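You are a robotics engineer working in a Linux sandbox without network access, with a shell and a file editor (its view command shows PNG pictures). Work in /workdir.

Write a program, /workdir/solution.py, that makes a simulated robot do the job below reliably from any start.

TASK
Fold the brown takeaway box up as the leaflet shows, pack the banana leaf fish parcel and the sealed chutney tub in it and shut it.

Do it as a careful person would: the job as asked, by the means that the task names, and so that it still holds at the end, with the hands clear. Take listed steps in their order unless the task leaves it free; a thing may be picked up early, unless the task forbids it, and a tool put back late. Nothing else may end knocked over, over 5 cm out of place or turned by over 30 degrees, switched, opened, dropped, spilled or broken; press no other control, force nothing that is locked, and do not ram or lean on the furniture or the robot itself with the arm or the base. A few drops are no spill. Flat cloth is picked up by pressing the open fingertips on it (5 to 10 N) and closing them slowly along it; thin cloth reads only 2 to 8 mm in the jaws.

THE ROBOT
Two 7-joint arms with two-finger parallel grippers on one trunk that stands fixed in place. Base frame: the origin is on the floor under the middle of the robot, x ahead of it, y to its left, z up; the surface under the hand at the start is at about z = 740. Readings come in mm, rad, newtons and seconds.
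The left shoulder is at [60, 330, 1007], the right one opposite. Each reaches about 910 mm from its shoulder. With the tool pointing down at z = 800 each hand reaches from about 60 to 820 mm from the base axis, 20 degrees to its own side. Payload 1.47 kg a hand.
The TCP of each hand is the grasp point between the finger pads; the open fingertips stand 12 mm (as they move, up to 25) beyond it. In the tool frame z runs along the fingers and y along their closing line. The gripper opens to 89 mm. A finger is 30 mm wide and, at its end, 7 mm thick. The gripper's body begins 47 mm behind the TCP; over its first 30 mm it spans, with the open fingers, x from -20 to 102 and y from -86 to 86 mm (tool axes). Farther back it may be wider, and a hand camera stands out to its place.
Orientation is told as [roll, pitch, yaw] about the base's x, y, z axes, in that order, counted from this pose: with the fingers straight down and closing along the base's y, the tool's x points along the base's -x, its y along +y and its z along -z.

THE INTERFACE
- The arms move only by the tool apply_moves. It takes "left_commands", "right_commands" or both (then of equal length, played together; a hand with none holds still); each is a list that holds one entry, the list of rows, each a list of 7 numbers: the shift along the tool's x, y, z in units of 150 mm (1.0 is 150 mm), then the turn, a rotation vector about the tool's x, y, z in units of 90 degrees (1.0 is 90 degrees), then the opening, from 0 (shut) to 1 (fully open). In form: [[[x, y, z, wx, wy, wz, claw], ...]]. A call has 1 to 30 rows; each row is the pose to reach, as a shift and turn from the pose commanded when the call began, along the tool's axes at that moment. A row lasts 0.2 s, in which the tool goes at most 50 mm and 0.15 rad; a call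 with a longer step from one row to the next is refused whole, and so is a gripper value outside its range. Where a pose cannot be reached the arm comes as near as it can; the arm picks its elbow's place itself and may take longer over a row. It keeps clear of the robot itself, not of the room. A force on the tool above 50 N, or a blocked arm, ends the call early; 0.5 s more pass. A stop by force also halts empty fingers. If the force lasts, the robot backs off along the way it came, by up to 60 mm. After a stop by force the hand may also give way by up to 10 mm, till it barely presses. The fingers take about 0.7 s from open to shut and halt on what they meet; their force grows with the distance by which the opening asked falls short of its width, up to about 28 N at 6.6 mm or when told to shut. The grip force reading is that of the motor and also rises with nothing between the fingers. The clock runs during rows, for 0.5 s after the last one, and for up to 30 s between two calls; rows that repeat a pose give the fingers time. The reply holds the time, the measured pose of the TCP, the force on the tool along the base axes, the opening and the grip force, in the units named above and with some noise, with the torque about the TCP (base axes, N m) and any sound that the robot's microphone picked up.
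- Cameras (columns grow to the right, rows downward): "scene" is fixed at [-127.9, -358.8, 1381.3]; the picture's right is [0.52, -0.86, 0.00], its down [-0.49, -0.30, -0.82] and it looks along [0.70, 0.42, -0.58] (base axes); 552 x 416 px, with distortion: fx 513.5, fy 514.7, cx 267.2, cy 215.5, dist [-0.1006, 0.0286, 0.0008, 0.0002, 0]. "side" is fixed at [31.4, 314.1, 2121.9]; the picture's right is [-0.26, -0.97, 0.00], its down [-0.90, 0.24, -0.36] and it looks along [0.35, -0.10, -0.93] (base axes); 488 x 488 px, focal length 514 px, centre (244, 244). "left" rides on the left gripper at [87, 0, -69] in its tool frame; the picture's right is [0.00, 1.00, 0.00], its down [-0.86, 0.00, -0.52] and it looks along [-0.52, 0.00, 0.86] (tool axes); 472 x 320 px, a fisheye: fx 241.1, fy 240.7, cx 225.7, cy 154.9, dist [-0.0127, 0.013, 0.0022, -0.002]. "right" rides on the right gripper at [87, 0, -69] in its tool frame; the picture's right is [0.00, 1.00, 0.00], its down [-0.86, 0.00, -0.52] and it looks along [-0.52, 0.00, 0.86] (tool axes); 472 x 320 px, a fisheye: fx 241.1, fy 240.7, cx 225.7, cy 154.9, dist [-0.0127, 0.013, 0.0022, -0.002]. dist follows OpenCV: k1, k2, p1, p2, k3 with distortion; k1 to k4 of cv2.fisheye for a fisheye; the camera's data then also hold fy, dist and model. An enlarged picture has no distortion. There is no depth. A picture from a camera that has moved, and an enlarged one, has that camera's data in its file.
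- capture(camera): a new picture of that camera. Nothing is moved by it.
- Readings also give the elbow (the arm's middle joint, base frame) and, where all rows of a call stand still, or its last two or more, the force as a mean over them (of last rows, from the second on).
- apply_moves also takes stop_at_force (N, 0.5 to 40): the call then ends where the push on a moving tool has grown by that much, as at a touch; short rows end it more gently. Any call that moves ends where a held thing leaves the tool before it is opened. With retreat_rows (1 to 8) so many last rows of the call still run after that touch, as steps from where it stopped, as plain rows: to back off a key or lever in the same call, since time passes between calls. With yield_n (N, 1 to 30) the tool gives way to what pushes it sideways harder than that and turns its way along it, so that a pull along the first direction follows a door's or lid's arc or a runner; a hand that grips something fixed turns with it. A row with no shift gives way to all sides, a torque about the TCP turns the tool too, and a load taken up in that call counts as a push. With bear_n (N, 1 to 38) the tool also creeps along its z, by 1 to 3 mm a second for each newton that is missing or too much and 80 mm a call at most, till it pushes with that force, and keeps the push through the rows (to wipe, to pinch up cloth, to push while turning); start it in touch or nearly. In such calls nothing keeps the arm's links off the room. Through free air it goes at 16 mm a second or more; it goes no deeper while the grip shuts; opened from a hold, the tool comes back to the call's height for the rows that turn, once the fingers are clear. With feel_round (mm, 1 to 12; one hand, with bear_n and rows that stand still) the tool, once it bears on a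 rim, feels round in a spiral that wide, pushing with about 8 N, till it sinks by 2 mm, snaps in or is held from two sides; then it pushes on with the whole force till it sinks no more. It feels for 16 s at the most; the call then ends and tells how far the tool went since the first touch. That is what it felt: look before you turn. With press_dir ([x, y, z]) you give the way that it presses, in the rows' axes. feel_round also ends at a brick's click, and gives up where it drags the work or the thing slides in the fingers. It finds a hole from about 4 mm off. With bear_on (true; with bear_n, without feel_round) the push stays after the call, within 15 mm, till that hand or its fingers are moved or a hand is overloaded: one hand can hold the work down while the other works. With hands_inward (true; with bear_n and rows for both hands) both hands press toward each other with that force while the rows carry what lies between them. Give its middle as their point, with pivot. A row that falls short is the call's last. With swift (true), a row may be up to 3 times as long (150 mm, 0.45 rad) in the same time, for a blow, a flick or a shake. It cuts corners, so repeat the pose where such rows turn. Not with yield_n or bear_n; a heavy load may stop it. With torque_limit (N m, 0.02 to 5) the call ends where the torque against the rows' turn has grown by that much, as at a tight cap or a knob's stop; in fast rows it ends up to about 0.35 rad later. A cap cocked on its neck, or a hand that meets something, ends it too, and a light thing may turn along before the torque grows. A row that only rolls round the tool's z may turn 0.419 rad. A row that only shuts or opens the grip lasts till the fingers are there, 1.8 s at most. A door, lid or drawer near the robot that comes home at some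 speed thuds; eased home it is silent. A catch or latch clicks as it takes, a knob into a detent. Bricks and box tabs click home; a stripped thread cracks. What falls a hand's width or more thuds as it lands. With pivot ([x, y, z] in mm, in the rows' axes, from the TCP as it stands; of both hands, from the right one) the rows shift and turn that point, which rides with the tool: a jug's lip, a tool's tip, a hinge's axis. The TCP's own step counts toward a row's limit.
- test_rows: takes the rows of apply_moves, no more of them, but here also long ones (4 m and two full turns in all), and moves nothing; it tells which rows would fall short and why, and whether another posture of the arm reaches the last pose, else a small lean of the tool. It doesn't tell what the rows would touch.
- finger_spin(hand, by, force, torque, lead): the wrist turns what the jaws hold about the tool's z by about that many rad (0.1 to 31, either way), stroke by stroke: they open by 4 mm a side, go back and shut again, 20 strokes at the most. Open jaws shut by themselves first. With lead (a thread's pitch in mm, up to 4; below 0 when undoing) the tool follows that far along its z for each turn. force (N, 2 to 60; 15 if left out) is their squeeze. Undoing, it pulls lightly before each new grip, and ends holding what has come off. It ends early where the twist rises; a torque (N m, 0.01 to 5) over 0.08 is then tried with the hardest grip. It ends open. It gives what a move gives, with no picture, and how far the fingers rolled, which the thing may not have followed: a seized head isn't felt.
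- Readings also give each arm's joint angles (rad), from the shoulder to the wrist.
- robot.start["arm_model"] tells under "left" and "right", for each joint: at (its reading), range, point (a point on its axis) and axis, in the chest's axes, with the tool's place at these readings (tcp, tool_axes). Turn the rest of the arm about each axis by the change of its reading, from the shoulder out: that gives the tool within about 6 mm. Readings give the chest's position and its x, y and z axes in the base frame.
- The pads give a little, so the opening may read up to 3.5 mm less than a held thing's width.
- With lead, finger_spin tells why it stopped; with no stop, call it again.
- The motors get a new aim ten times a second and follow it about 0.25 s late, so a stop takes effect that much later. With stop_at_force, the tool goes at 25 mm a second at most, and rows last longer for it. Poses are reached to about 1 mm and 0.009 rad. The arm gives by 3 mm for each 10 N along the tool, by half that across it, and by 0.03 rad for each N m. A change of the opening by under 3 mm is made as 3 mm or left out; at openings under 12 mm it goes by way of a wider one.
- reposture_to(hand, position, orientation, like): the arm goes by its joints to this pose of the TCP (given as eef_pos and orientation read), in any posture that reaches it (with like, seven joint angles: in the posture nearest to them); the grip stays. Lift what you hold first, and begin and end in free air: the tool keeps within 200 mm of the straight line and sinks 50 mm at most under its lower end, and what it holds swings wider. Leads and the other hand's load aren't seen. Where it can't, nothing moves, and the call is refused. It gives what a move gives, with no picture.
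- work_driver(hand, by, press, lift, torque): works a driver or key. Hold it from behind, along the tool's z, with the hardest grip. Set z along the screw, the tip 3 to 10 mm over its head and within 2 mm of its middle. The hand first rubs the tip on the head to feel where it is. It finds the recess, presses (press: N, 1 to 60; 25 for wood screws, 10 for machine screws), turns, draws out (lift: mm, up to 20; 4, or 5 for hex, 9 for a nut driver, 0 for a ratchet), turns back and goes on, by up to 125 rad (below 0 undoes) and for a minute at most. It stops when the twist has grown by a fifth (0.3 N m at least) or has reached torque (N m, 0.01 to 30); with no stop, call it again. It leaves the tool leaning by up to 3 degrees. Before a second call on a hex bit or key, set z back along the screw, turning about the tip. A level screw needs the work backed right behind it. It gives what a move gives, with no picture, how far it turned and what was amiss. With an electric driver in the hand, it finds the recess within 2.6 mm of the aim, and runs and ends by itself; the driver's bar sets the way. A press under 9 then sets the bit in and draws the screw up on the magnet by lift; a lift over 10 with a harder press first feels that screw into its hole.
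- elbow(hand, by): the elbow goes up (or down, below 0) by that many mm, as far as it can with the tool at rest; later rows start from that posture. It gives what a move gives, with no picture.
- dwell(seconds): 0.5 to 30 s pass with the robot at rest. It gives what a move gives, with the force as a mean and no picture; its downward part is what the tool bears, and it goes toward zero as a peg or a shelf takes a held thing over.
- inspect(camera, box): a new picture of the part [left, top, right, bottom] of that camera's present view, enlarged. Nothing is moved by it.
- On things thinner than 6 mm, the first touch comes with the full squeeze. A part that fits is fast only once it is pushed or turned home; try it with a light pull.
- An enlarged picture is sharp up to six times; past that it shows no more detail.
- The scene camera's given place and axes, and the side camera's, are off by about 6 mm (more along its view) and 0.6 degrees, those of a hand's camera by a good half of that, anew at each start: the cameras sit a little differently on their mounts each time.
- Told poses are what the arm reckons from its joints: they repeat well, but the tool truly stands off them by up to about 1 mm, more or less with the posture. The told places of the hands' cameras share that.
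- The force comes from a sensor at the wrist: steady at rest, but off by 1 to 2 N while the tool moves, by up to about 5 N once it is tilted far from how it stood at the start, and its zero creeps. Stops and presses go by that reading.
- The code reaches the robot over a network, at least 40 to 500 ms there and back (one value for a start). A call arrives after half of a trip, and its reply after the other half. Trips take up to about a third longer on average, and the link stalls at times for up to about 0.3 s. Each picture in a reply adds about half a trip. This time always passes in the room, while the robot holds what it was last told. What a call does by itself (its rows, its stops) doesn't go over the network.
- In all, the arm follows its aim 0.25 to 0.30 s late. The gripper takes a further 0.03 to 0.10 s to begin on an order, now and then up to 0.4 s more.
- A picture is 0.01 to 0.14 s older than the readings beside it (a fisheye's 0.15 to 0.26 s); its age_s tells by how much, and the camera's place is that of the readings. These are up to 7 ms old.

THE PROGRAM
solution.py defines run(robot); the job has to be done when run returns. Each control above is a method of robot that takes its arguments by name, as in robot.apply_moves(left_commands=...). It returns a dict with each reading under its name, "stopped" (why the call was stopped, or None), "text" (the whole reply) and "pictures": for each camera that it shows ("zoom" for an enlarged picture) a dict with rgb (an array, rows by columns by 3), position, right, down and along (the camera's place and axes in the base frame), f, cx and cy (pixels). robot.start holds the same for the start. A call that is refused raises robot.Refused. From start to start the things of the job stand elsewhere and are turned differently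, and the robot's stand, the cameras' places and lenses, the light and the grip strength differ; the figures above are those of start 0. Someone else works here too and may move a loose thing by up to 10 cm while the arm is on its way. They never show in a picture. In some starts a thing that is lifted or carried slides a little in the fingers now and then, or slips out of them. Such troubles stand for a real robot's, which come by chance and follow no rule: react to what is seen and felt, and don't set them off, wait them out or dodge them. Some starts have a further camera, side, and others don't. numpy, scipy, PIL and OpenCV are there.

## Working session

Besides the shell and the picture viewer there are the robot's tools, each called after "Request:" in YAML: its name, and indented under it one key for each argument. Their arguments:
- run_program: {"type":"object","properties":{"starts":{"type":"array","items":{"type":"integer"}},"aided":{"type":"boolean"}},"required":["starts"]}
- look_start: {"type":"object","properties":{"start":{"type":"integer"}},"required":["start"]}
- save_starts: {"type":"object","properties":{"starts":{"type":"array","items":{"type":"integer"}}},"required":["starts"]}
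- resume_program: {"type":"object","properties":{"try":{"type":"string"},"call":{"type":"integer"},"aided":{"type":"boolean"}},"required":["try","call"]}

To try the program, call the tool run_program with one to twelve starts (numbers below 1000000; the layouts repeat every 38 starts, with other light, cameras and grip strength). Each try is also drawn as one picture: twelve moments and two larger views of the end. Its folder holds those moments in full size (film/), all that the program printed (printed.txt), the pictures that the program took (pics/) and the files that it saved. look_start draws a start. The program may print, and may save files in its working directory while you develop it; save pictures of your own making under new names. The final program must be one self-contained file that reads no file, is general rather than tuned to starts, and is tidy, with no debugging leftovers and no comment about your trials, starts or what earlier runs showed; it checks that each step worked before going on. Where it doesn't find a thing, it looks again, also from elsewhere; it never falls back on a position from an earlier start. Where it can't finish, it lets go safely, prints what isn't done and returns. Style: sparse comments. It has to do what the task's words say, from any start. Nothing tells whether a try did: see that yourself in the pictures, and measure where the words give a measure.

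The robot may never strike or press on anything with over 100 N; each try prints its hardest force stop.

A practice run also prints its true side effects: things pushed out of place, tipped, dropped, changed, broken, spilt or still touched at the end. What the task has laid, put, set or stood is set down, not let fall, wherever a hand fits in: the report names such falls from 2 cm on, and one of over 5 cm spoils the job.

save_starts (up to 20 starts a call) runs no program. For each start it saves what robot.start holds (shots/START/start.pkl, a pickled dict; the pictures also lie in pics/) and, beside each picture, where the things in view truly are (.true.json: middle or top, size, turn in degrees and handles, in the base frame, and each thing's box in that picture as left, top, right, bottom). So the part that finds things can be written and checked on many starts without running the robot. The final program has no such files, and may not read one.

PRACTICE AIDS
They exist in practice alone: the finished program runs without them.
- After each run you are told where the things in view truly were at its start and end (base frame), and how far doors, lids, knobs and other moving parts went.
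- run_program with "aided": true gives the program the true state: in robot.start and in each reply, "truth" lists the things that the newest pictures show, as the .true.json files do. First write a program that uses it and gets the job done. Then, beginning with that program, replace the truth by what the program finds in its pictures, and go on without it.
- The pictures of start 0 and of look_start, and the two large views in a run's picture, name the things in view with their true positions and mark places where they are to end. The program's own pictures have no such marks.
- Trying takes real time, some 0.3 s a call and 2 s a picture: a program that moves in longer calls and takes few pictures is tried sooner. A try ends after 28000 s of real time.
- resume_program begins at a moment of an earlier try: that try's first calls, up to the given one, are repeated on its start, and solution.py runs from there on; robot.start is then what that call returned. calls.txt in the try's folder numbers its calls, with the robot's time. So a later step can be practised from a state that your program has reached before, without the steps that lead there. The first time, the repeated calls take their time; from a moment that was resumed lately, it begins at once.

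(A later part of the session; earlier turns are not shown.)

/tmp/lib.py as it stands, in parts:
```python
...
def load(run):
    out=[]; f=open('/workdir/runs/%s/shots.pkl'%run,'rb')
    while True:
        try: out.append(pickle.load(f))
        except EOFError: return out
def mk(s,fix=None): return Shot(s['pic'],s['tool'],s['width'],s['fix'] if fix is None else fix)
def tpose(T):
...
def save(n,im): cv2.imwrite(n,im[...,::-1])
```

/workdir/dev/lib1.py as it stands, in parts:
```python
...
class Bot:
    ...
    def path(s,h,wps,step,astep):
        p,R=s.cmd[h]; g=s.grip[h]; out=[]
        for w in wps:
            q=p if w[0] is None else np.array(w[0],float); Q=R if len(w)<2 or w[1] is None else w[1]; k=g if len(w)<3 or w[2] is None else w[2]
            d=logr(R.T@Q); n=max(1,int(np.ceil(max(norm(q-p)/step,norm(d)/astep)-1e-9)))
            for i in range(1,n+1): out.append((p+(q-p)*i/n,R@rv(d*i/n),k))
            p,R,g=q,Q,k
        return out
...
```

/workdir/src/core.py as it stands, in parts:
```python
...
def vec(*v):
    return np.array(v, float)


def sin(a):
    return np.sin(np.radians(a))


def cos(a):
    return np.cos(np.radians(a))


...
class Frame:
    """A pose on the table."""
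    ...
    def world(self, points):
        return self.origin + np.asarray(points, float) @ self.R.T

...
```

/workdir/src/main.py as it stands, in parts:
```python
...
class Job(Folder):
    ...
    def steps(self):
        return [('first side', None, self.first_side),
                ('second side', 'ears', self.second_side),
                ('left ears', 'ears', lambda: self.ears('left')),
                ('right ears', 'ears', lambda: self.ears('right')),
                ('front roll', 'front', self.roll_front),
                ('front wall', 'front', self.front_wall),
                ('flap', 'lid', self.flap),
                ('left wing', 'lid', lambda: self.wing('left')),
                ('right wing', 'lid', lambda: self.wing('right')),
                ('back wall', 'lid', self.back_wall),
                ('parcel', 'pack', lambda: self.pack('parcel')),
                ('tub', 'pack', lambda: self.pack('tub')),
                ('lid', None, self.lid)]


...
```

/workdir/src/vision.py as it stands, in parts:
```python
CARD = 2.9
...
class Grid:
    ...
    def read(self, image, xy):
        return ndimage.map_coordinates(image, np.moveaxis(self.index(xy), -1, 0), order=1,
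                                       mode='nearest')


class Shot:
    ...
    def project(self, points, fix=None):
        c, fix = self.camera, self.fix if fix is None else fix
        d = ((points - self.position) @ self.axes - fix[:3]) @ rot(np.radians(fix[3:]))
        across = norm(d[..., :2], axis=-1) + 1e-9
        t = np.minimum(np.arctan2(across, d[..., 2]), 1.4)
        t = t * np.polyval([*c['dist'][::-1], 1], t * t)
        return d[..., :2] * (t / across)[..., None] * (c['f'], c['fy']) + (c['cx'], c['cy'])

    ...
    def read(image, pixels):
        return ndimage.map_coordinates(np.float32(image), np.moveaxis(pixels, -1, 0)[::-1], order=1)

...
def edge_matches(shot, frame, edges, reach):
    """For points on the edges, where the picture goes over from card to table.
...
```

```bash
cd /workdir; cat src/steps.py
```

```text
PARKS = {'left': (280, 400, -90), 'right': (280, -420, 90)}
SURVEY = [(300, 200, 460, 0, 10), (500, 200, 460, 0, 10), (330, -60, 460, 0, 10),
          (600, 80, 430, 180, 5), (480, 250, 430, 270, 10)]
HIGH = 300


def view(x, y, z, yaw, back):
    """The waypoint that puts a hand's camera here, leaning back toward the vertical."""
    R = rot_z(yaw) @ rot([0, np.radians(back), 0]) @ DOWN
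    return vec(x, y, TABLE + z) - R @ (87, 0, -69), R, JAWS


def park(hand):
    x, y, yaw = PARKS[hand]
    return vec(x, y, TABLE + HIGH + 24), rot_z(yaw) @ DOWN, 0


def expect(condition, trouble):
    if not condition:
        raise Failed(trouble)


class Bench:
    """Knows the box and the room, and holds, carries and looks at the box."""

    def __init__(self, robot):
        self.robot, self.rig = robot, Rig(robot)
        self.fix = {hand: np.zeros(6) for hand in SIDE}
        self.box = self.room = self.shots = self.holder = self.load = None
        self.done = set()

    def tip(self, *spot, **how):
        return self.box.tip(*spot, **how)

    def at(self, hand):
        return self.box.local(self.rig.fingertip(hand))

    def force(self, hand):
        return self.rig.force(hand) @ self.box.R

    def pushing(self, waypoint, force, give):
        """Aims past the waypoint by what the arm yields under this force on the finger."""
        return waypoint[0] - give @ self.box.R @ force, *waypoint[1:]

    def shot(self, hand):
        picture = self.robot.capture(camera=hand)['pictures'][hand]
        return Shot(picture, self.rig.pose(hand), self.rig.width(hand), self.fix[hand])

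    def go(self, **goals):
        """Takes the hands over everything to their goals; a hand without one is parked."""
        rig = self.rig
        routes = {hand: rig.route(hand, goals.get(hand, park(hand)), HIGH - 10) for hand in SIDE}
        try:
            rig.move_both({hand: route[:-2] for hand, route in routes.items()}, step=48)
        except OutOfReach:
            expect(min(rig.fingertip(hand)[2] for hand in SIDE) > TABLE + 150, 'an arm is stuck')
            for hand in SIDE:
                rig.posture(hand, routes[hand][-3])
        for hand in SIDE:
            out = rig.elbow_out(hand)
            if (len(goals) == 2 and out < -15 or hand in goals and out > 150
                    or abs(rig.last[hand + '_joint angles'][2]) > 1.1):
                with suppress(self.robot.Refused):
                    rig.posture(hand, routes[hand][-3])
        rig.move_both({hand: route[-2:] for hand, route in routes.items()}, step=48)

    def get_ready(self):
        for hand in SIDE:
            low = park(hand)[0][2] - self.rig.aim[hand][0][2]
            self.rig.move(hand, [self.rig.raised(hand, max(low, 0))])
            self.rig.posture(hand, park(hand))

    def match(self, shots, calibrate=False):
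        footprint, edges = shape(self.done)
        for fresh in (False, True)[self.box is None:]:
            start = rough_pose(shots, footprint)[0] if fresh else self.box
            frame, support = fit_pose(shots, start, edges, calibrate)
            if support >= 19:
                self.box, self.shots = frame, shots
                return True
        return False

    def survey(self):
        shots = []
        for spot in SURVEY:
            self.go(left=view(*spot))
            shots.append(self.shot('left'))
        expect(self.match(shots, calibrate=self.room is None), 'the box is not to be found')
        self.fix['left'] = shots[0].fix
        self.room = Room(shots, self.box, shape(self.done)[0])

    def look(self):
        if self.box is None:
            self.get_ready()
            return self.survey()
        for sign in (-1, 1):
            out = self.box.world((25 * sign, 75, 0))[:2] - shoulder('left')
            spot = shoulder('left') + out * min(1, 625 / norm(out))
            yaw = self.box.yaw + 90 + 90 * sign
            if abs(wrist_angle('left', spot, yaw) - 180) < 150:
                self.go(left=view(*spot, 310, yaw, 15))
                if self.match([self.shot('left')]):
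                    return None
        return self.survey()

    def card_at(self, points):
        """Whether the last look shows card at most of these box points."""
        card = seen = 0
        for shot in self.shots:
            pixels = shot.project(self.box.world(points))
            clear = shot.read(shot.clear, pixels) > 0.99
            seen += clear.sum()
            card += (clear & (shot.read(shot.warmth, pixels) > 0.2)
                     & (shot.read(shot.light, pixels) > -0.9)).sum()
        return card > 0.5 * seen

    def touch_down(self, hand, x, y, heading):
        """Feels for the bare table and returns its height."""
        self.rig.move(hand, [self.tip(x, y, z, heading) for z in (6, 3, 1.5, 0, -1, -2, -2)])
        z = self.at(hand)[2]
        expect(z < 1.7 and self.force(hand)[2] > 0.8, 'no bare table beside the card')
        return z

    def hold(self, hand, x, y, heading, brace=(0, 0), force=34, tilt=0):
        """Pins the card to the table, already leaning against the push that is to come."""
        top = CARD + 6 * abs(sin(tilt))
        self.rig.move(hand, [self.tip(x, y, top + z, heading, tilt=tilt)
                             for z in (6, 3, 1, 0, -1, -1.5, -1.5)])
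        give, (p, R, _) = self.rig.give(hand), self.rig.aim[hand]
        expect(self.force(hand)[2] < 15, 'the card is not flat under the finger')
        rest, self.holder = (p + give @ self.rig.force(hand), R, 0), hand
        self.rig.move(hand, [self.pushing(rest, f, give) for f in (
            (0, 0, 0.6 * force), (*brace, force), (*brace, force))], step=4)
        expect(self.force(hand)[2] > 0.6 * force, 'the card is not pinned')

    def unhold(self):
        hand, self.holder = self.holder, None
        (aim, R, _), p = self.rig.aim[hand], self.rig.pose(hand)[0]
        self.rig.move(hand, [(q, R, 0) for q in ((aim + p) / 2, p + (0, 0, 1), p + (0, 0, 8))])

    def pinch(self, hand, x, y, heading):
        self.rig.move(hand, [self.tip(x, y, 20, heading, 40)], step=25)
        self.rig.move(hand, [self.tip(x, y, 20, heading)] * 4)
        expect(1 < self.rig.width(hand) < 12, 'the wall is not in the jaws')

    def unpinch(self, hand):
        self.rig.move(hand, [self.rig.raised(hand, z, 34) for z in (0, 0, 0, 60)], step=25)

    def arrange(self, stage):
        """Slides the box, by a wall that stands, to where there is room for the stage."""
        for _ in range(3):
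            footprint = shape(self.done)[0]
            goal = better_pose(self.room, self.box, footprint, stage)
            if goal is None:
                return
            if 'front wall' in self.done:
                grips = [(hand, 0, -83, OUTWARD[hand]) for hand in SIDE]
            else:
                grips = [(hand, 99 * sign, 0, heading) for hand in SIDE for heading in (0, 180)
                         for name, sign in (('right', 1), ('left', -1))
                         if name + ' side' in self.done]
            (hand, x, y, heading), path = best_path(self.room, self.box, footprint, goal, grips)
            self.go(**{hand: self.tip(x, y, 75, heading, 40)})
            self.pinch(hand, x, y, heading)
            if not self.rig.play({hand: [Frame(*pose).tip(x, y, 20, heading) for pose in path]},
                                 step=20, turn=0.07):
                self.box = Frame(*goal)
            self.unpinch(hand)
            self.look()


class Folder(Bench):
    """The folds. Card springs back, so each crease is bent well over and held for a while."""

    def confirm(self, fold, *vacated):
        """Counts the fold as done if a look finds no card at the spots that it should vacate."""
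        self.done.add(fold)
        self.look()
        if any(self.card_at(np.outer(range(-10, 11, 4), (0, 1, 0)) + spot) for spot in vacated):
            self.done.remove(fold)
            raise Failed('the fold has not stayed')

    def bend(self, hand, hinge, heading, length, end, seconds):
        """Cranks a flat panel up by its edge, with the narrow side of the shut fingers."""
        hinge, out = vec(*hinge), vec(sin(heading), -cos(heading))
        z0 = self.touch_down(hand, *(hinge + out * (length + 22)), heading)
        give, offset = self.rig.give(hand), 0

        def edge(angle, radius):
            reach = radius * cos(angle) + CARD / 2 * sin(angle) + 16 + offset
            return self.tip(*(hinge + out * reach),
                            z0 + radius * sin(angle) + CARD / 2 * (1 - cos(angle)), heading)

        def arc(angle, short, inward=0, bear=0):
            lift = interp(angle, [0, 12, 90], [0, 5.5, 4.5])
            force = (*(out * (inward * cos(angle) + lift * sin(angle))),
                     inward * sin(angle) - lift * cos(angle) + bear)
            return self.pushing(edge(angle, length - short), force, give)

        self.rig.move(hand, [arc(0, 0, inward, 3) for inward in (0, 18, 18)], step=3)
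        if self.force(hand)[:2] @ out > 8:
            offset = (self.at(hand)[:2] - hinge) @ out - length - 16
            self.rig.move(hand, [arc(a, interp(a, [0, 45, 70], [0, 1, 6]),
                                     interp(a, [42, 65, 85], [18, 8, 0]))
                                 for a in (0, 3, *range(6, 51, 4), 55, 60, 65, 70, 78, 78)]
                          + [edge(a, length + 9) for a in (75, 75, 45, 10)])
        # Now that the panel stands off the table, the finger gets well under its edge.
        self.rig.move(hand, [arc(a, 7) for a in (*np.arange(end, 32, -9)[::-1], end)], step=12)
        self.rig.wait(seconds)
        bent = self.force(hand)
        self.rig.move(hand, [edge(end - back, length - 7) for back in (20, 40, 65, 75)])
        self.rig.move(hand, [self.rig.raised(hand, 60)])
        expect(norm(bent - self.force(hand)) > 1.2, 'the panel slipped off the finger')

    def fold_panel(self, hand, hinge, heading, length, pin, end, seconds=8):
        out = vec(sin(heading), -cos(heading))
        self.go(**{hand: self.tip(*(hinge + out * (length + 22)), 70, heading),
                   OTHER[hand]: self.tip(*pin[:2], 70, pin[2])})
        self.hold(OTHER[hand], *pin, brace=-5 * out)
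        self.bend(hand, hinge, heading, length, end, seconds)
        self.unhold()

    def first_side(self):
        sign, hand, y, pin_y, heading = first_fold(self.room, self.box)
        self.fold_panel(hand, (99 * sign, y), 90 * sign, 50, (-62 * sign, pin_y, heading), 149)
        self.confirm('right side' if sign > 0 else 'left side', (sign * 143, 0, 0))

    def second_side(self):
        hand = 'left' if 'right side' in self.done else 'right'
        sign = -SIDE[hand]
        self.fold_panel(hand, (99 * sign, 0), 90 * sign, 50, (-62 * sign, 0, -90 * sign), 149)
        self.confirm(hand + ' side', (sign * 143, 0, 0))

    def ears(self, hand):
        sign, heading = -SIDE[hand], OUTWARD[hand]

        def face(end, angle, depth=1.5, z=17):
            normal = vec(cos(angle), sin(angle))
            radius = interp(angle, [-25, -20, 50, 110], [30, 44, 44, 37])
            x, y = (radius * vec(-sin(angle), cos(angle)) + normal * (CARD / 2 - depth)
                    + (16, 9) * np.clip(4 * normal, -1, 1))
            return self.tip(sign * (99 + x), end * (83.2 + y), z, heading)

        self.go(**{hand: face(-1, -25, -14, 80),
                   OTHER[hand]: self.tip(-62 * sign, 0, 70, -heading)})
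        self.hold(OTHER[hand], -62 * sign, 0, -heading, force=28)
        for end in (-1, 1):
            # The finger rises as it pushes, which keeps the ear's corner off the base.
            self.rig.move(hand, [face(end, -25, -14, z) for z in (80, 8)]
                          + [face(end, a, z=interp(a, [0, 70], [8, 17]))
                             for a in (*range(-20, 148, 10), 148, 148)], step=25)
            expect(norm(self.force(hand)) < 8, 'an ear is caught')
            self.rig.wait(8)
            self.rig.move(hand, [face(end, a) for a in (133, 118, 100, 90, 80)]
                          + [face(end, 80, -4), face(end, 80, -6, 80)])
        # The ears have pulled the side outward a little.
        self.rig.move(hand, [self.tip(sign * x, 0, z, heading) for x, z in (
            (142, 80), (142, 30), (120, 30), *[(112, 30)] * 8, (130, 30))], step=25)
        self.unhold()
        self.confirm(hand + ' ears', (sign * 104, -120, 35), (sign * 104, 120, 35))

    def hold_base(self, right):
        self.go(left=self.tip(-35, 50, 80, -90, tilt=-15), right=right)
        self.hold('left', -35, 50, -90, force=26, tilt=-15)

    def roll_front(self):
        """Raises the front wall by the blank's end and rolls that end over into the box."""
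        def end(angle, short, drop=0):
            r = 104.4 - short
            return self.tip(15, -86.6 - r * cos(angle) - CARD / 2 * sin(angle) + offset,
                            z0 + max(0.3 * drop, r * sin(angle) - drop), 0)

        def over(wall, top, x=15):
            a = wall + top
            y = -86.6 - 50 * cos(wall) - 46 * cos(a) - CARD / 2 * sin(a)
            return self.tip(x, y + offset + interp(a, [175, 205], [0, 24]),
                            z0 + 50 * sin(wall) + 46 * sin(a) + CARD / 2 * (1 - cos(a)), 0)

        move = partial(self.rig.move, 'right')
        self.hold_base(self.tip(15, -216, 80, 0))
        z0, offset = self.touch_down('right', 15, -216, 0), -15.5
        move([self.tip(15, -198.5, z0 - 0.6, 0)] * 2, step=4)
        untouched = self.force('right')[1] < -4
        if untouched:
            # A light first lift sets the crease, so that the finger can get under the edge.
            offset = self.at('right')[1] + 191
            move([end(a, interp(a, [0, 15, 30], [8, 5.5, 4.5]))
                  for a in (1, 2.5, 4, *range(6, 31, 3))])
            self.rig.wait(4)
            move([end(a, 3) for a in (24, 18, 12)] + [self.tip(15, -216, z, 0) for z in (16, z0 + 3)])
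        move([end(a, interp(a, [8, 20, 33, 48, 70], [3, 6, 11, 14, 15]), 10)
              for a in (7, 7, 10, 13, 16, 20, 24, 28, 33, 38, 43, 48, 55, 62, 70)], step=8)
        for part in ([(58, 50), (72, 48), (88, 46)], [(90, 60), (90, 75)], [(90, 90), (90, 102)],
                     [(90, 114), (90, 126)], [(90, 136), (90, 145)]):
            move([over(*angles) for angles in part], step=7)
            expect(norm(self.force('right')) < 22, 'the inner wall is caught')
        self.rig.wait(6)
        bent = self.force('right')
        move([over(86, 116), over(80, 90, 25), over(65, 70, 45), self.tip(60, -95, 105, 0)])
        expect(norm(bent - self.force('right')) > 1 or not untouched, 'the wall slipped off')
        self.unhold()
        self.confirm('front roll', (0, -175, 0))

    def front_wall(self):
        """Squeezes the inner wall against the outer one and presses its tabs into their slots."""
        def jaws(y, z, width, tilt, order=None):
            p, R, _ = self.tip(20, y + width / 2 * cos(tilt), z + width / 2 * sin(tilt), 90,
                               width, tilt)
            return p, R, width if order is None else order

        def squeeze(waypoints, turn):
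            # The wall may seem to leave the jaws as it folds.
            if self.rig.play({'right': waypoints}, 4, turn):
                self.rig.play({'right': waypoints[-1:]}, 4, turn)
            expect(norm(self.force('right')) < 30, 'the inner wall is caught')

        move, width = partial(self.rig.move, 'right'), partial(self.rig.width, 'right')
        self.hold_base(jaws(-132, 96, 86, 26))
        move([jaws(-132, 26, 86, 26)])
        move([jaws(-112, 32, 86, 27)] + [jaws(-89, 40, 86, 28)] * 2 + [jaws(-89, 40, 48, 28)] * 3,
             step=10)
        for part in ([(-89, 34, 48, 20), (-89, 26, 47, 14)], [(-88.5, 20, 43, 9), (-88, 14, 35, 2)]):
            squeeze([jaws(*spot) for spot in part], 0.05)
        # Leaning outward as they shut, the pads lift the tabs along over the base.
        for opening in (30, 22, 20, 20):
            squeeze([jaws(-91, 9, opening, -7)] * 3, 0.05)
            for tilt in (-7, -4, -1, 2, 4):
                squeeze([jaws(-88 + min(tilt, 0) / 2, 9, width(), tilt, 0)] * 4, 0.03)
            squeeze([jaws(-88, 9, width(), 0, 0)] * 4, 0.03)
            down = width() < 10.5
            if down:
                break
        move([self.tip(20, -83, z, 90, 88) for z in (12,) * 5 + (90,)])
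        expect(down, 'the inner wall is not down')
        move([self.tip(20, -80, z, 90) for z in (70, 70, 58)])
        move([self.tip(20, -80, z, 90) for z in (53, 50, 50, 46, 46, 42, 42, 42)], step=2)
        move([self.tip(20, -80, 70, 90)])
        expect(self.rig.clicks >= 2, 'the tabs have not clicked home')
        self.unhold()
        self.confirm('front wall')

    def flap(self):
        # Left half bent, the flap later presses on the front wall and keeps the lid shut.
        self.fold_panel('left', (-15, 299.3), 180, 41.2, (25, 175, 90), 103, 4)
        self.confirm('flap')

    def wing(self, hand):
        sign = -SIDE[hand]
        self.fold_panel(hand, (94.4 * sign, 232), 90 * sign, 41.8, (-55 * sign, 232, -90 * sign),
                        155)
        self.confirm(hand + ' wing', (sign * 130, 232, 0))

    def back_wall(self):
        """Swings back wall and lid up together, by the left wing."""
        def wing(angle, width=3, back=0):
            p, R, _ = self.tip(-94.4, 86.6 + 108.4 * cos(angle) - 15 * sin(angle),
                               CARD / 2 + 108.4 * sin(angle) + 15 * cos(angle), 0, width,
                               interp(angle, [0, 88], [-35, 45]))
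            return p - R[:, 2] * back, R, width if width > 3 else 0

        self.go(left=wing(0, 36, 70), right=self.tip(55, -83, 75, 90, 40))
        self.pinch('right', 55, -83, 90)
        self.rig.move('left', [wing(0, 36)], step=20)
        self.rig.move('left', [wing(0)] * 4)
        expect(1 < self.rig.width('left') < 6, 'the wing is not in the jaws')
        self.rig.move('left', [wing(a) for a in (*range(10, 81, 10), 88)], step=10, turn=0.08)
        self.rig.wait(8)
        expect(self.rig.width('left') > 1, 'the wing slipped out')
        self.rig.move('left', [wing(a) for a in (80, 70, 60, 50, 42)], step=10, turn=0.08)
        self.rig.move('left', [wing(42, 36)] * 3 + [wing(42, 36, 60), self.tip(-94, 120, 220, 0, 36)])
        self.unpinch('right')
        self.confirm('back wall')

    def lid(self):
        """The left hand swings the lid over and pins the box; the right one tucks the flap in."""
        def stop(y, z):
            return self.tip(0, y, z, 90, tilt=15)

        def rim(angle):
            return self.tip(0, 102.6 + 212 * cos(angle) + CARD / 2 * sin(angle),
                            212 * sin(angle) - 18, 180)

        def top(angle, radius=140, lean=0):
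            y = 86.6 - radius * sin(angle) + CARD / 2 * cos(angle)
            z = 50 + radius * cos(angle) + CARD / 2 * (1 + sin(angle))
            return self.tip(0, y + 16 * cos(lean), z - 16 * sin(lean), 180, tilt=-lean)

        def flat(angle, force=14):
            # Laid flat across the hinge, the fingertip both sets the lid's angle and pins the box.
            return self.pushing(top(angle, 27, 90 - angle), (0, 0, force), self.rig.give('left'))

        move = self.rig.move
        self.go(left=self.tip(0, 295, 185, 180), right=stop(-110, 90))
        move('right', [stop(-100, 30), stop(-95.5, 30)], step=25)
        move('left', [self.tip(0, 295, 110, 180)] + [rim(a) for a in (36, 42, 46, *range(50, 91, 5))]
             + [top(a) for a in range(4, 41, 4)], step=25)
        move('right', [stop(-135, 58), stop(-135, 90)], step=20)
        move('left', [top(*spot) for spot in ((44,), (48,), (52, 110, 5), (56, 80, 10), (60, 50, 16),
                                              (64, 27, 21))], step=12)
        for further in (0, 3, 6):
            move('left', [top(64, 27, 21), flat(69, 4), flat(69), flat(69)], step=3)
            expect(6 < self.force('left')[2] < 28, 'the hinge is not under the finger')
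            # The finger goes the way of the flap's edge, so that nothing has to slide.
            move('right', [stop(-68 - 42 * cos(a), 100 - 42 * sin(a)) for a in range(10, 71, 10)]
                 + [stop(further - 77, 59)] * 2, step=4)
            expect(norm(self.force('right')) < 15, 'the flap is caught')
            move('left', [flat(79, 17)] * 3, turn=0.025)
            move('right', [stop(-110, 58), self.tip(70, -140, 95, 90)], step=20)
            move('left', [flat(86), flat(86), flat(84, 0), top(70, 27, 6)], step=3, turn=0.025)
            move('left', [self.tip(0, y, 100, 180) for y in (70, -20)], step=20)
            caught = self.rig.play({'left': [self.tip(0, -20, 53, 180)] * 2}, 3, stop_at_force=9)
            if not caught or self.at('left')[2] < 58:
                break
            move('left', [self.tip(0, y, 100, 180) for y in (-20, 70)] + [top(55, 27, 21)], step=20)
        else:
            raise Failed('the flap does not go in')
        self.rig.wait(8)
        move('left', [self.rig.raised('left', 15)], step=3)
        self.confirm('lid')
        x, y, _ = self.box.world((-220, -20, 0))
        self.go(left=view(x, y, 230, self.box.yaw, -12))
        self.shots = [self.shot('left')]
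        if self.card_at([(95, y, 63) for y in range(-55, -14, 4)]):
            self.done.remove('lid')
            raise Failed('it has sprung open')
```

```bash
cd /workdir; cat src/x_log.py; cat /tmp/lib.py /tmp/ed.py; cat src/lg.sh; cat src/build.sh; ls runs | tail -30
```

```text
import pickle as _pk, sys as _sys, os as _os, re as _re
np.set_printoptions(precision=1,suppress=True,linewidth=200)
_LOG=open('log.txt','w'); _SHOTS=[]; _J={}; _T={}
def L(*a): print(*a,file=_LOG,flush=True)
def _angles(T):
    return ' '.join(sorted('%s=%d'%(''.join(w[0] for w in n.replace('brown takeaway box ','').split()).upper(),t['now']) for n,t in T.items() if abs(t.get('now',0))>=1))
def _tpose(T):
    b=T.get('brown takeaway box')
    if not b: return None
    yaw=b['yaw']
    for n,k in (('lid',0),('back wall',0),('front wall',180)):
        n='brown takeaway box '+n
        if n in T:
            a=T[n]['axis']; y=np.degrees(np.arctan2(a[1],a[0]))+k; yaw=yaw+wrap(y-yaw); break
    return vec(*b['centre'][:2],yaw)
def _where():
    f=_sys._getframe(2); out=[]
    while f and len(out)<2:
        n=f.f_code.co_name
        if n not in ('move','move_both','_go','play','travel','go','wait','_play','_wait','<lambda>','_shot','_match'): out.append('%s:%d'%(n,f.f_lineno))
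        f=f.f_back
    return '<'.join(out)
def _state(hands):
    j=_J['job']; r=j.rig
    if j.box is None: return ''
    return ' '.join('%s%s F%s w%.1f g%.0f'%(h[0].upper(),j.at(h),j.force(h),r.width(h),r.last[h+'_grip_force']) for h in SIDE if h in hands or h==j.holder)
def _extra(r):
    return [l for l in r['text'].split('\n') if l and not _re.match(r'(left|right)_|time|chest|(left|right) joints allow|stops so far|head pan',l) and 'changed by as much' not in l]
_note0=Rig.note
def _note(self,r):
    _note0(self,r); _J['n']=_J.get('n',0)+1; e=_extra(r)
    if e: L('    !!',e,*([r['left_joint angles'],r['right_joint angles']] if 'out of reach' in r['text'] else []))
Rig.note=_note
def _el(r):
    o=[]
    for h in SIDE:
        d=r.aim[h][0][:2]-shoulder(h); d/=norm(d); q=r.last[h+'_joint angles']
        o.append('%.0f(%.1f,%.1f)'%((r.last[h+'_elbow'][:2]-shoulder(h))@vec(-d[1],d[0])*SIDE[h],q[2],q[6]))
    return 'el '+' '.join(o)
_le0=Rig.posture
def _le(self,h,g):
    a=_el(self)
    try: _le0(self,h,g)
    except Exception as e: L('  posture refused',e); raise
    L('  %.0f'%self.last['time'],'posture',h,a,'->',_el(self))
Rig.posture=_le
_go0=Bench.go
def _go(self,**g):
    _go0(self,**g)
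    if HOVER and 'left' in g and g['left'][0][2]<TABLE+160: self.shot('left')
Bench.go=_go
HOVER=False
def _wrapfind(name,key):
    f0=THINGS[name].find
    def f(shots,grid):
        r=f0(shots,grid); t=next((s['T'][key] for s in _SHOTS[::-1] if key in s['T']),None)
        L('  find',name,'#%d'%(len(_SHOTS)-1),len(shots),r and r.pose,'err',t and r and (r.pose[:2]-t['centre'][:2],round(float(wrap(2*(r.yaw-t['yaw']))/2))),t and t['centre'])
        if HELP and len(shots)>1 and t and (not r or norm(r.pose[:2]-t['centre'][:2])>15): L('  HELPED'); return Frame(*t['centre'][:2],t['yaw'])
        return r
    THINGS[name]=THINGS[name]._replace(find=f)
_wrapfind('parcel','banana leaf fish parcel'); _wrapfind('tub','sealed chutney tub')
HELP=False
_play0=Rig.play
def _play(self,paths,*a,**k):
    try: return _play0(self,paths,*a,**k)
    finally:
        w=_where()
        go=_sys._getframe(2).f_code.co_name=='go'
        if not(go and len(next(iter(paths.values())))>2): L('  %.0f'%self.last['time'],w,'' if w.startswith(('look','survey')) else _state(paths),_el(self) if go else '')
Rig.play=_play
_wait0=Rig.wait
def _wait(self,s): _wait0(self,s); L('  %.0f'%self.last['time'],'wait',_state(SIDE))
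Rig.wait=_wait
def _shot(self,hand):
    c=self.robot.capture(camera=hand); T={t['name']:t for t in c.get('truth') or []}; _T.clear(); _T.update(T); p=c['pictures'][hand]
    _SHOTS.append(dict(hand=hand,pic=p,tool=self.rig.pose(hand),width=self.rig.width(hand),fix=self.fix[hand].copy(),T=T,done=set(self.done),box=self.box and self.box.pose,where=_where(),t=self.rig.last['time']))
    _pk.dump(_SHOTS[-1],open('shots.pkl','ab'))
    return Shot(p,self.rig.pose(hand),self.rig.width(hand),self.fix[hand])
Bench.shot=_shot
_fit0=fit_pose
def fit_pose(shots,frame,edges,calibrate=False):
    f,s=_fit0(shots,frame,edges,calibrate); t=_tpose(_T)
    L('  fit #%d'%(len(_SHOTS)-1),f.pose,'sup %.0f'%s,'moved',f.pose-frame.pose,'err',None if t is None else f.pose-t,_angles(_T),shots[0].fix if calibrate else '')
    return f,s
_init0=Bench.__init__
def _init(self,robot): _init0(self,robot); _J['job']=self
Bench.__init__=_init
_att0=Job.attempt
def _att(self,name,*a):
    L('==',name,'t=%.1f'%self.rig.last['time'])
    if self.box: _pk.dump(dict(name=name,t=self.rig.last['time'],box=self.box.pose,done=set(self.done),fix=self.fix,clicks=self.rig.clicks,aim=dict(self.rig.aim),start={k:self.robot.start.get(k) for k in ('arm_model','chest position')}),open('states.pkl','ab'))
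    return _att0(self,name,*a)
Job.attempt=_att
_back0=Job.back_off
def _back(self):
    L('  FAILED',_sys.exc_info()[1]); _J['fails']=_J.get('fails',0)+1
    if _J['fails']>MAXFAIL: raise SystemError('dev stop')
    _back0(self)
Job.back_off=_back
_bp0=best_path
def best_path(room,frame,fp,goal,grips):
    g,p=_bp0(room,frame,fp,goal,grips); L('  carry',goal,g,'edge',room.edge,'outline %.0f hand %.0f'%(outline_slack(room,p,fp).min(),hand_slack(room,p,*g).min())); return g,p
_room0=Room.__init__
def _room(self,*a): _room0(self,*a); _pk.dump((self.edge,np.float16(self.any),np.float16(self.tall)),open('room.pkl','wb'))
Room.__init__=_room
MAXFAIL=2
_run0=run
def run(robot):
    try: _run0(robot)
    except SystemError: pass
import pickle, sys, numpy as np, cv2, os
src=''.join(open('/workdir/src/'+f).read()+'\n\n' for f in ('core.py','vision.py','room.py','plan.py','steps.py','main.py'))
exec(src)
np.set_printoptions(precision=1,suppress=True,linewidth=200)
def load(run):
    out=[]; f=open('/workdir/runs/%s/shots.pkl'%run,'rb')
    while True:
        try: out.append(pickle.load(f))
        except EOFError: return out
def mk(s,fix=None): return Shot(s['pic'],s['tool'],s['width'],s['fix'] if fix is None else fix)
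def tpose(T):
    b=T.get('brown takeaway box')
    if not b: return None
    yaw=b['yaw']
    for n,k in (('lid',0),('back wall',0),('front wall',180)):
        n='brown takeaway box '+n
        if n in T:
            a=T[n]['axis']; y=np.degrees(np.arctan2(a[1],a[0]))+k; yaw=yaw+wrap(y-yaw); break
    return vec(*b['centre'][:2],yaw)
def draw(shot,frame,edges,k=3,col=(255,0,0),im=None):
    if im is None: im=cv2.resize(shot.camera['rgb'],None,fx=k,fy=k,interpolation=cv2.INTER_CUBIC)
    for a,b,z in edges:
        d=(b-a)/norm(b-a); outside=(frame.local(shot.position)-a)@(d[1],-d[0],0)>0
        run=np.linspace(a,b,12)+(0,0,0 if outside else z)
        for p in shot.project(frame.world(run)): cv2.circle(im,tuple(np.int32((p+.5)*k)),1,col,-1)
    return im
def save(n,im): cv2.imwrite(n,im[...,::-1])
class F:
    def __init__(s,n): s.n='/workdir/src/'+n; s.s=open(s.n).read()
    def sub(s,a,b):
        assert s.s.count(a)==1,(s.s.count(a),a); s.s=s.s.replace(a,b); s.w()
    def between(s,a,b,new):
        i=s.s.index(a); j=s.s.index(b,i) if b else len(s.s); s.s=s.s[:i]+new+s.s[j:]; s.w()
    def w(s): open(s.n,'w').write(s.s)
core,vision,room,plan,steps,main,xl=map(F,'core.py vision.py room.py plan.py steps.py main.py x_log.py'.split())
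#!/bin/bash
# lg.sh RUN_DIR [from-pattern] [to-pattern]
sed -n "/${2:-==}/,/${3:-ZZZ}/p" /workdir/runs/$1/log.txt | cut -c1-400 | sed 's/<[a-z_]*:[0-9]*//; s/  */ /g; s/\[ /[/g; s/ w0.0 g[0-9]*//g; s/\. / /g; s/\.\]/]/g'
#!/bin/bash
cd /workdir/src; cat "$@" > ../solution.py
055_start9
056_start1
056_start10
056_start11
056_start2
056_start3
056_start5
056_start7
056_start8
057_start0
057_start15
057_start22
057_start9
058_start38
058_start39
058_start40
058_start41
058_start42
058_start43
058_start44
058_start60
059_start39
059_start41
059_start43
059_start45
059_start46
059_start60
059_start78
059_start80
059_start82
```

```bash
cd /workdir; cat > /tmp/c1.py <<'E'
exec(open('/tmp/lib.py').read())
import glob
runs=sorted(os.path.basename(os.path.dirname(p)) for p in glob.glob('/workdir/runs/05[5-9]_*/shots.pkl'))
V={'right side':[(143,0,0)],'left side':[(-143,0,0)],'left ears':[(-104,-120,35),(-104,120,35)],'right ears':[(104,-120,35),(104,120,35)],'front roll':[(0,-175,0)],'left wing':[(-130,232,0)],'right wing':[(130,232,0)]}
rows=[]
for r in runs:
    S=load(r); prev=set()
    for i,s in enumerate(S):
        if s['hand']!='left' or not s['where'].startswith('look'): continue
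        t=tpose(s['T'])
        if t is None: continue
        sh=mk(s); fr=Frame(*t)
        for fold,spots in V.items():
            new=fold in s['done'] and 'confirm' in s['where'] and fold not in prev
            flat=fold not in s['done']
            if not(new or flat): continue
            if flat and 'ears' in fold and not fold.split()[0]+' side' in s['done']: continue
            for sp in spots:
                px=sh.project(fr.world(np.outer(range(-10,11,4),(0,1,0))+sp))
                c=sh.read(sh.clear,px)>.99
                if c.sum()<3: continue
                rows.append((r,i,fold,new,np.median(sh.read(sh.light,px)[c]),np.median(sh.read(sh.warmth,px)[c]),np.median(sh.read(sh.green,px)[c])))
        if 'confirm' in s['where']: prev=set(s['done'])
pickle.dump(rows,open('/tmp/rows.pkl','wb'))
im=np.full((900,1400,3),255,np.uint8)
for k,kind in enumerate(('side','ears','roll','wing')):
    ox,oy=(k%2)*700,(k//2)*450
    P=lambda l,w:(int(ox+560+l*350),int(oy+380-w*450))
    for l in (-1.5,-1,-.5,0): cv2.line(im,P(l,-.1),P(l,.8),(220,)*3); cv2.putText(im,str(l),P(l,-.1),0,.4,(0,0,0))
    for w in (0,.2,.4,.6): cv2.line(im,P(-1.5,w),P(.3,w),(220,)*3); cv2.putText(im,str(w),P(-1.58,w),0,.4,(0,0,0))
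    cv2.putText(im,kind,(ox+40,oy+30),0,.7,(0,0,0))
    for r,i,f,new,l,w,g in rows:
        if kind in f: cv2.circle(im,P(l,w),3,(0,0,255) if new else (200,100,0),-1)
save('/tmp/a.png',im)
E
python3 /tmp/c1.py
```

```text
(no output)
```

View /tmp/a.png

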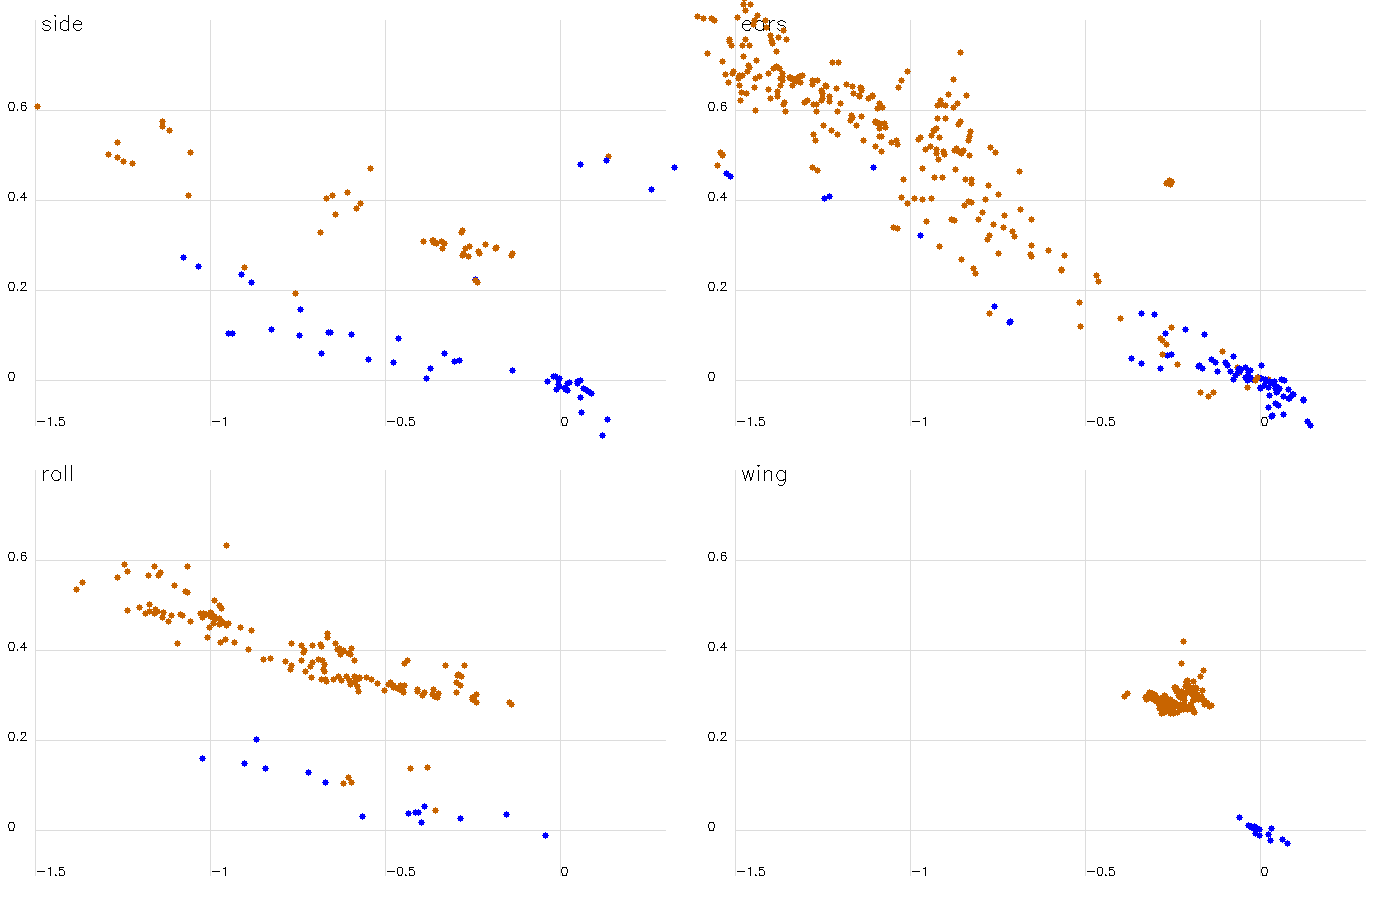

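```bash
cd /workdir; cat > /tmp/c2.py <<'E'
exec(open('/tmp/lib.py').read())
rows=pickle.load(open('/tmp/rows.pkl','rb'))
ims=[]
for r,i,f,new,l,w,g in rows:
    c=w+.22*l
    if (new and c>.07 and l>-1.2) or (not new and c<.17 and 'ears' not in f): print(r,i,f,new,'%.2f %.2f %.2f c=%.2f'%(l,w,g,c))
E
python3 /tmp/c2.py
```

```text
055_start15 11 front roll False -0.35 0.04 -0.03 c=-0.03
055_start15 12 front roll False -2.54 0.17 -0.14 c=-0.39
055_start15 13 front roll False -2.53 0.14 -0.11 c=-0.42
055_start15 14 front roll False -2.50 0.13 -0.13 c=-0.42
055_start15 15 front roll False -2.46 0.12 -0.14 c=-0.42
055_start15 16 front roll False -2.44 0.10 -0.08 c=-0.43
055_start15 17 front roll False -2.34 0.24 -0.13 c=-0.28
055_start15 22 front roll False -2.42 0.23 -0.12 c=-0.30
055_start15 27 front roll False -2.43 0.24 -0.13 c=-0.30
055_start15 28 front roll False -2.46 0.24 -0.14 c=-0.30
055_start15 29 front roll False -2.49 0.25 -0.16 c=-0.30
055_start15 30 front roll False -2.41 0.25 -0.11 c=-0.28
055_start15 31 front roll False -2.48 0.26 -0.13 c=-0.29
055_start22 11 front roll False -0.60 0.12 -0.05 c=-0.02
055_start22 12 front roll False -0.60 0.10 -0.05 c=-0.03
055_start9 9 right ears True -0.30 0.14 -0.08 c=0.08
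055_start9 11 front roll False -0.38 0.14 -0.08 c=0.06
055_start9 12 front roll False -0.43 0.14 -0.08 c=0.04
057_start22 17 front roll False -0.62 0.10 -0.05 c=-0.03
057_start9 13 right ears True -0.34 0.15 -0.08 c=0.07
058_start38 9 right ears True -1.10 0.47 -0.21 c=0.23
058_start44 9 right ears True -0.97 0.32 -0.15 c=0.11
059_start45 6 right side True -0.24 0.22 -0.10 c=0.17
059_start45 7 right side False -0.24 0.22 -0.10 c=0.17
059_start45 9 right side False -0.23 0.22 -0.10 c=0.17
059_start46 8 right side False -0.90 0.25 -0.12 c=0.05
059_start46 10 right side False -0.76 0.19 -0.09 c=0.03
```

```bash
cd /workdir; cat > /tmp/c3.py <<'E'
exec(open('/tmp/lib.py').read())
ims=[]
for r,i,sp in (('059_start45',6,(143,0,0)),('058_start38',9,(104,-120,35))):
    s=load(r)[i]; sh=mk(s); fr=Frame(*tpose(s['T'])); k=2
    im=cv2.resize(s['pic']['rgb'],None,fx=k,fy=k,interpolation=cv2.INTER_CUBIC)
    w=cv2.applyColorMap(np.uint8(np.clip((sh.warmth+.22*sh.light+.1)/.5,0,1)*255),cv2.COLORMAP_JET)[...,::-1]
    w=cv2.resize(w,None,fx=k,fy=k)
    for p in sh.project(fr.world(np.outer(range(-10,11,4),(0,1,0))+sp)):
        for m in (im,w): cv2.circle(m,tuple(np.int32((p+.5)*k)),2,(255,0,255),-1)
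    ims.append(np.hstack([im,w]))
save('/tmp/a.png',np.vstack(ims))
E
python3 /tmp/c3.py
```

```text
(no output)
```

View /tmp/a.png

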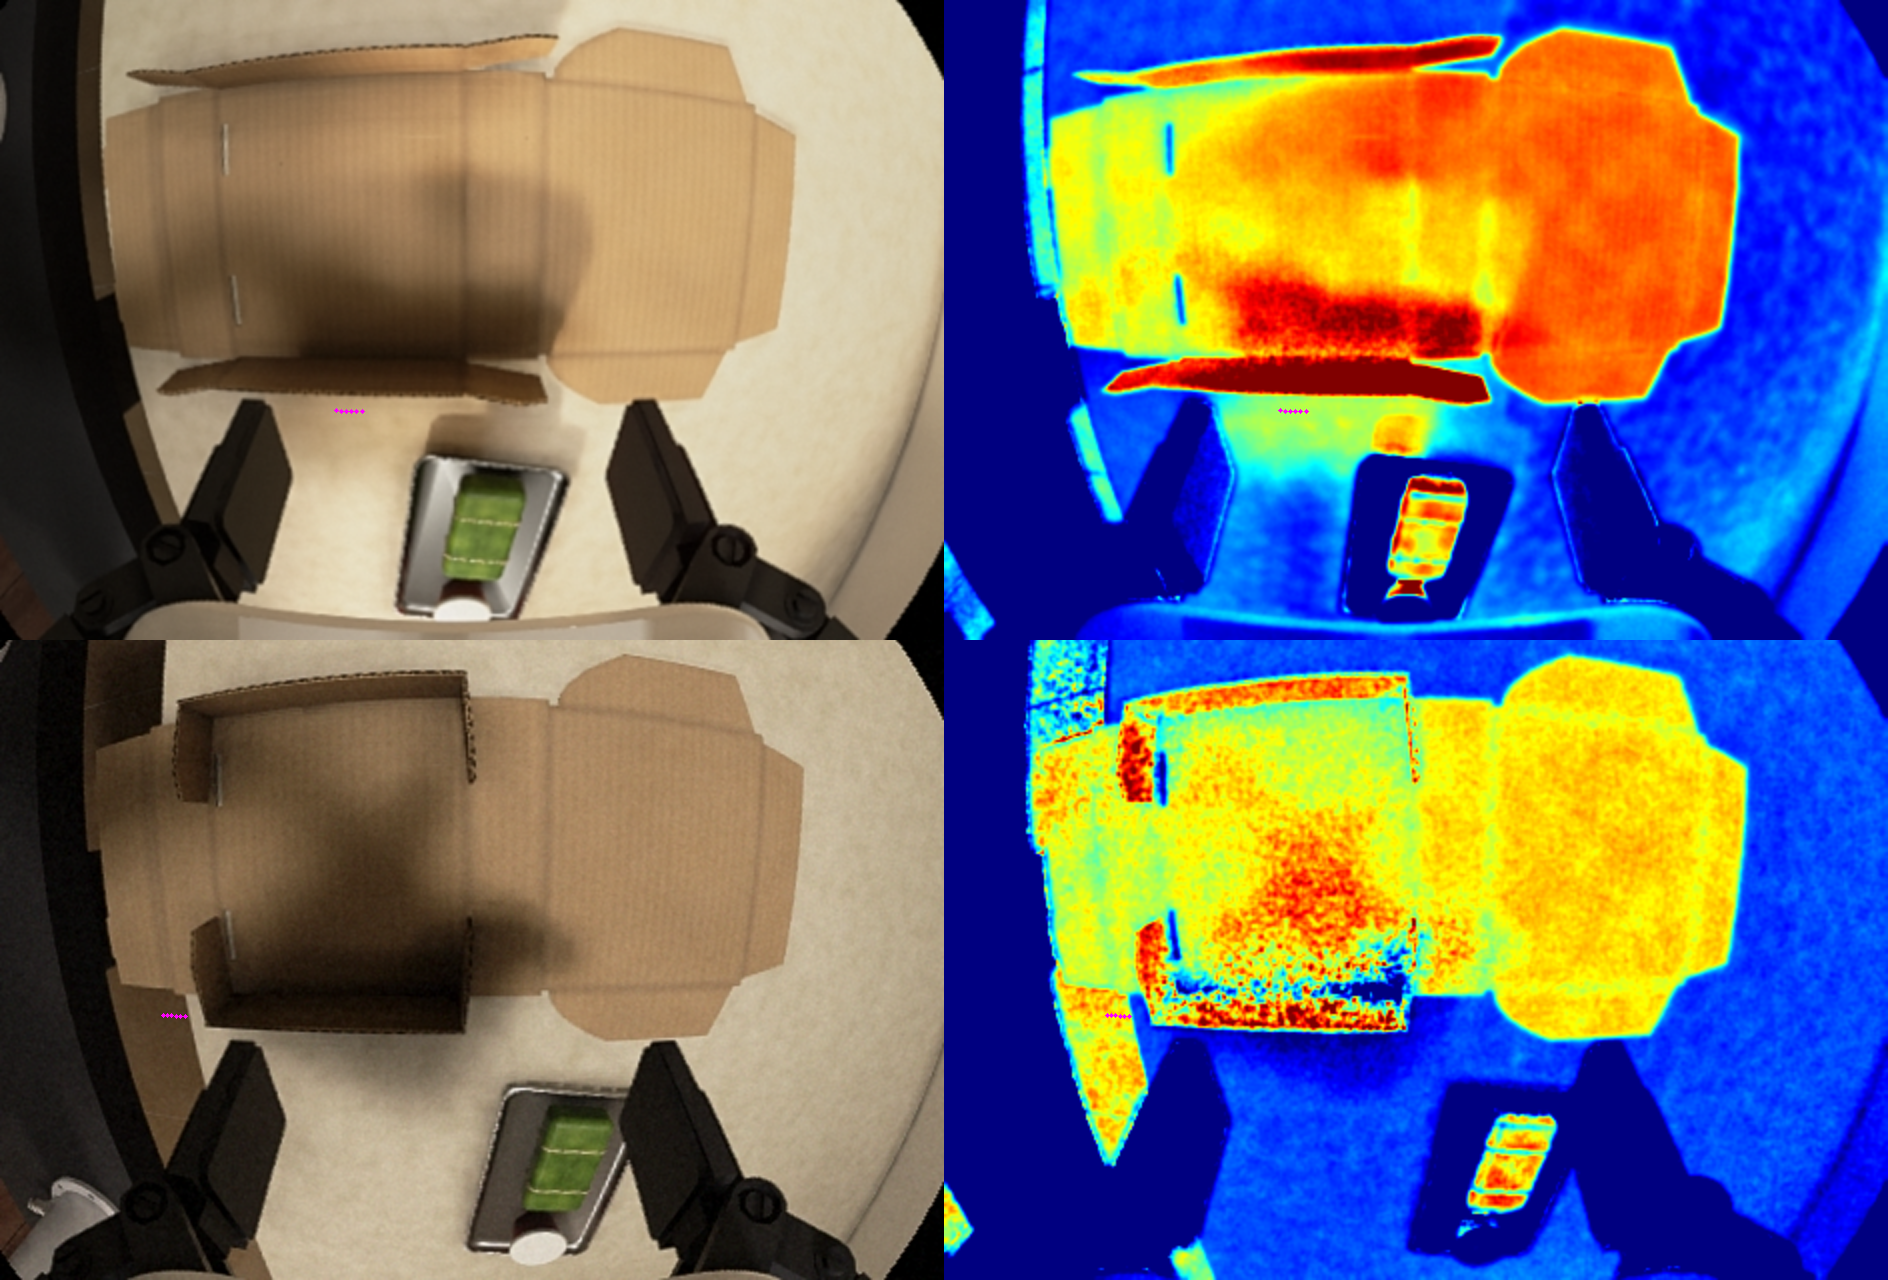

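```bash
cd /workdir; cat > /tmp/c4.py <<'E'
exec(open('/tmp/lib.py').read())
import glob, collections
runs=sorted(os.path.basename(os.path.dirname(p)) for p in glob.glob('/workdir/runs/05[4-9]_*/shots.pkl'))
def cnt(sh,fr,x,y,z,h,reach=8):
    along=15*vec(cos(h),sin(h),0)
    return len(edge_matches(sh,fr,[(vec(x,y,0)-along,vec(x,y,0)+along,z)],reach)[0])
V={'right side':[(149,0,CARD,90)],'left side':[(-149,0,CARD,-90)],'left ears':[(-106,-115,50,-90),(-106,115,50,-90)],'right ears':[(106,-115,50,90),(106,115,50,90)],'front roll':[(0,-192,CARD,0)],'left wing':[(-136,232,CARD,-90)],'right wing':[(136,232,CARD,90)],'flap':[(0,341.8,CARD,180)]}
H=collections.defaultdict(lambda:np.zeros(9,int))
for r in runs:
    S=load(r); prev=set()
    for i,s in enumerate(S):
        if s['hand']!='left': continue
        t=tpose(s['T'])
        if t is None: continue
        if s['where'].startswith('lid'):
            sh=mk(s); fr=Frame(*t); print(r,i,'lid',s['T'].get('brown takeaway box lid',{}).get('now'),[cnt(sh,fr,95,-35,z,90) for z in (56,66,70,74,78,82)])
        if not s['where'].startswith('look'): continue
        sh=mk(s); fr=Frame(*t)
        for fold,spots in V.items():
            new=fold in s['done'] and 'confirm' in s['where'] and fold not in prev
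            flat=fold not in s['done']
            if not(new or flat): continue
            if flat and 'ears' in fold and not fold.split()[0]+' side' in s['done']: continue
            n=[cnt(sh,fr,*sp) for sp in spots]
            for k in n: H[fold,new][k]+=1
            if new and max(n)>2: print(r,i,fold,n)
        if 'confirm' in s['where']: prev=set(s['done'])
for k in sorted(H): print(k,H[k])
E
python3 /tmp/c4.py
```

```text
055_start15 13 flap [8]
057_start0 23 flap [8]
057_start15 24 flap [8]
057_start15 44 lid 93.1 [8, 8, 8, 7, 0, 0]
057_start22 6 right side [4]
057_start9 23 flap [8]
057_start9 43 lid 92.6 [8, 8, 8, 8, 0, 0]
058_start38 14 flap [8]
058_start38 30 lid 92.5 [8, 8, 8, 1, 0, 0]
058_start39 14 flap [8]
058_start40 14 flap [8]
058_start41 8 left ears [3, 0]
058_start43 14 flap [8]
058_start44 14 flap [8]
058_start60 9 right ears [4, 0]
059_start39 13 flap [8]
059_start39 29 lid 92.3 [6, 4, 5, 0, 0, 0]
059_start41 15 flap [8]
059_start41 31 lid 92.8 [8, 8, 8, 4, 0, 0]
059_start43 14 flap [8]
059_start43 30 lid 92.4 [8, 8, 8, 8, 0, 0]
059_start60 9 right ears [5, 0]
059_start60 14 flap [8]
059_start60 30 lid 92.3 [5, 5, 4, 5, 0, 0]
059_start78 14 flap [8]
059_start78 30 lid 92.4 [8, 8, 8, 8, 0, 0]
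059_start80 14 flap [8]
059_start80 30 lid 92.2 [0, 0, 0, 8, 0, 0]
059_start82 9 right ears [3, 0]
059_start82 14 flap [8]
059_start82 30 lid 92.7 [8, 8, 8, 8, 0, 0]
('flap', False) [  0   0   0   0   0   0   0   0 211]
('flap', True) [ 0  0  0  0  0  0  0  0 16]
('front roll', False) [87  6  4  1  1  1  0  0 77]
('front roll', True) [15  0  0  0  0  0  0  0  0]
('left ears', False) [11  5  1  4  6  4 14 27 36]
('left ears', True) [40  2  3  1  0  0  0  0  0]
('left side', False) [31  0  0  0  0  0  0  0  0]
('left side', True) [25  0  0  0  0  0  0  0  0]
('left wing', False) [ 13   5  11  11  17  16  14  15 125]
('left wing', True) [16  0  0  0  0  0  0  0  0]
('right ears', False) [ 7  4  8 11 16 22 25 29 56]
('right ears', True) [43  0  0  1  1  1  0  0  0]
('right side', False) [ 4  0  0  0  0  0  1  0 19]
('right side', True) [24  0  0  0  1  0  0  0  0]
('right wing', False) [241   0   0   0   0   0   0   0   2]
('right wing', True) [16  0  0  0  0  0  0  0  0]
```

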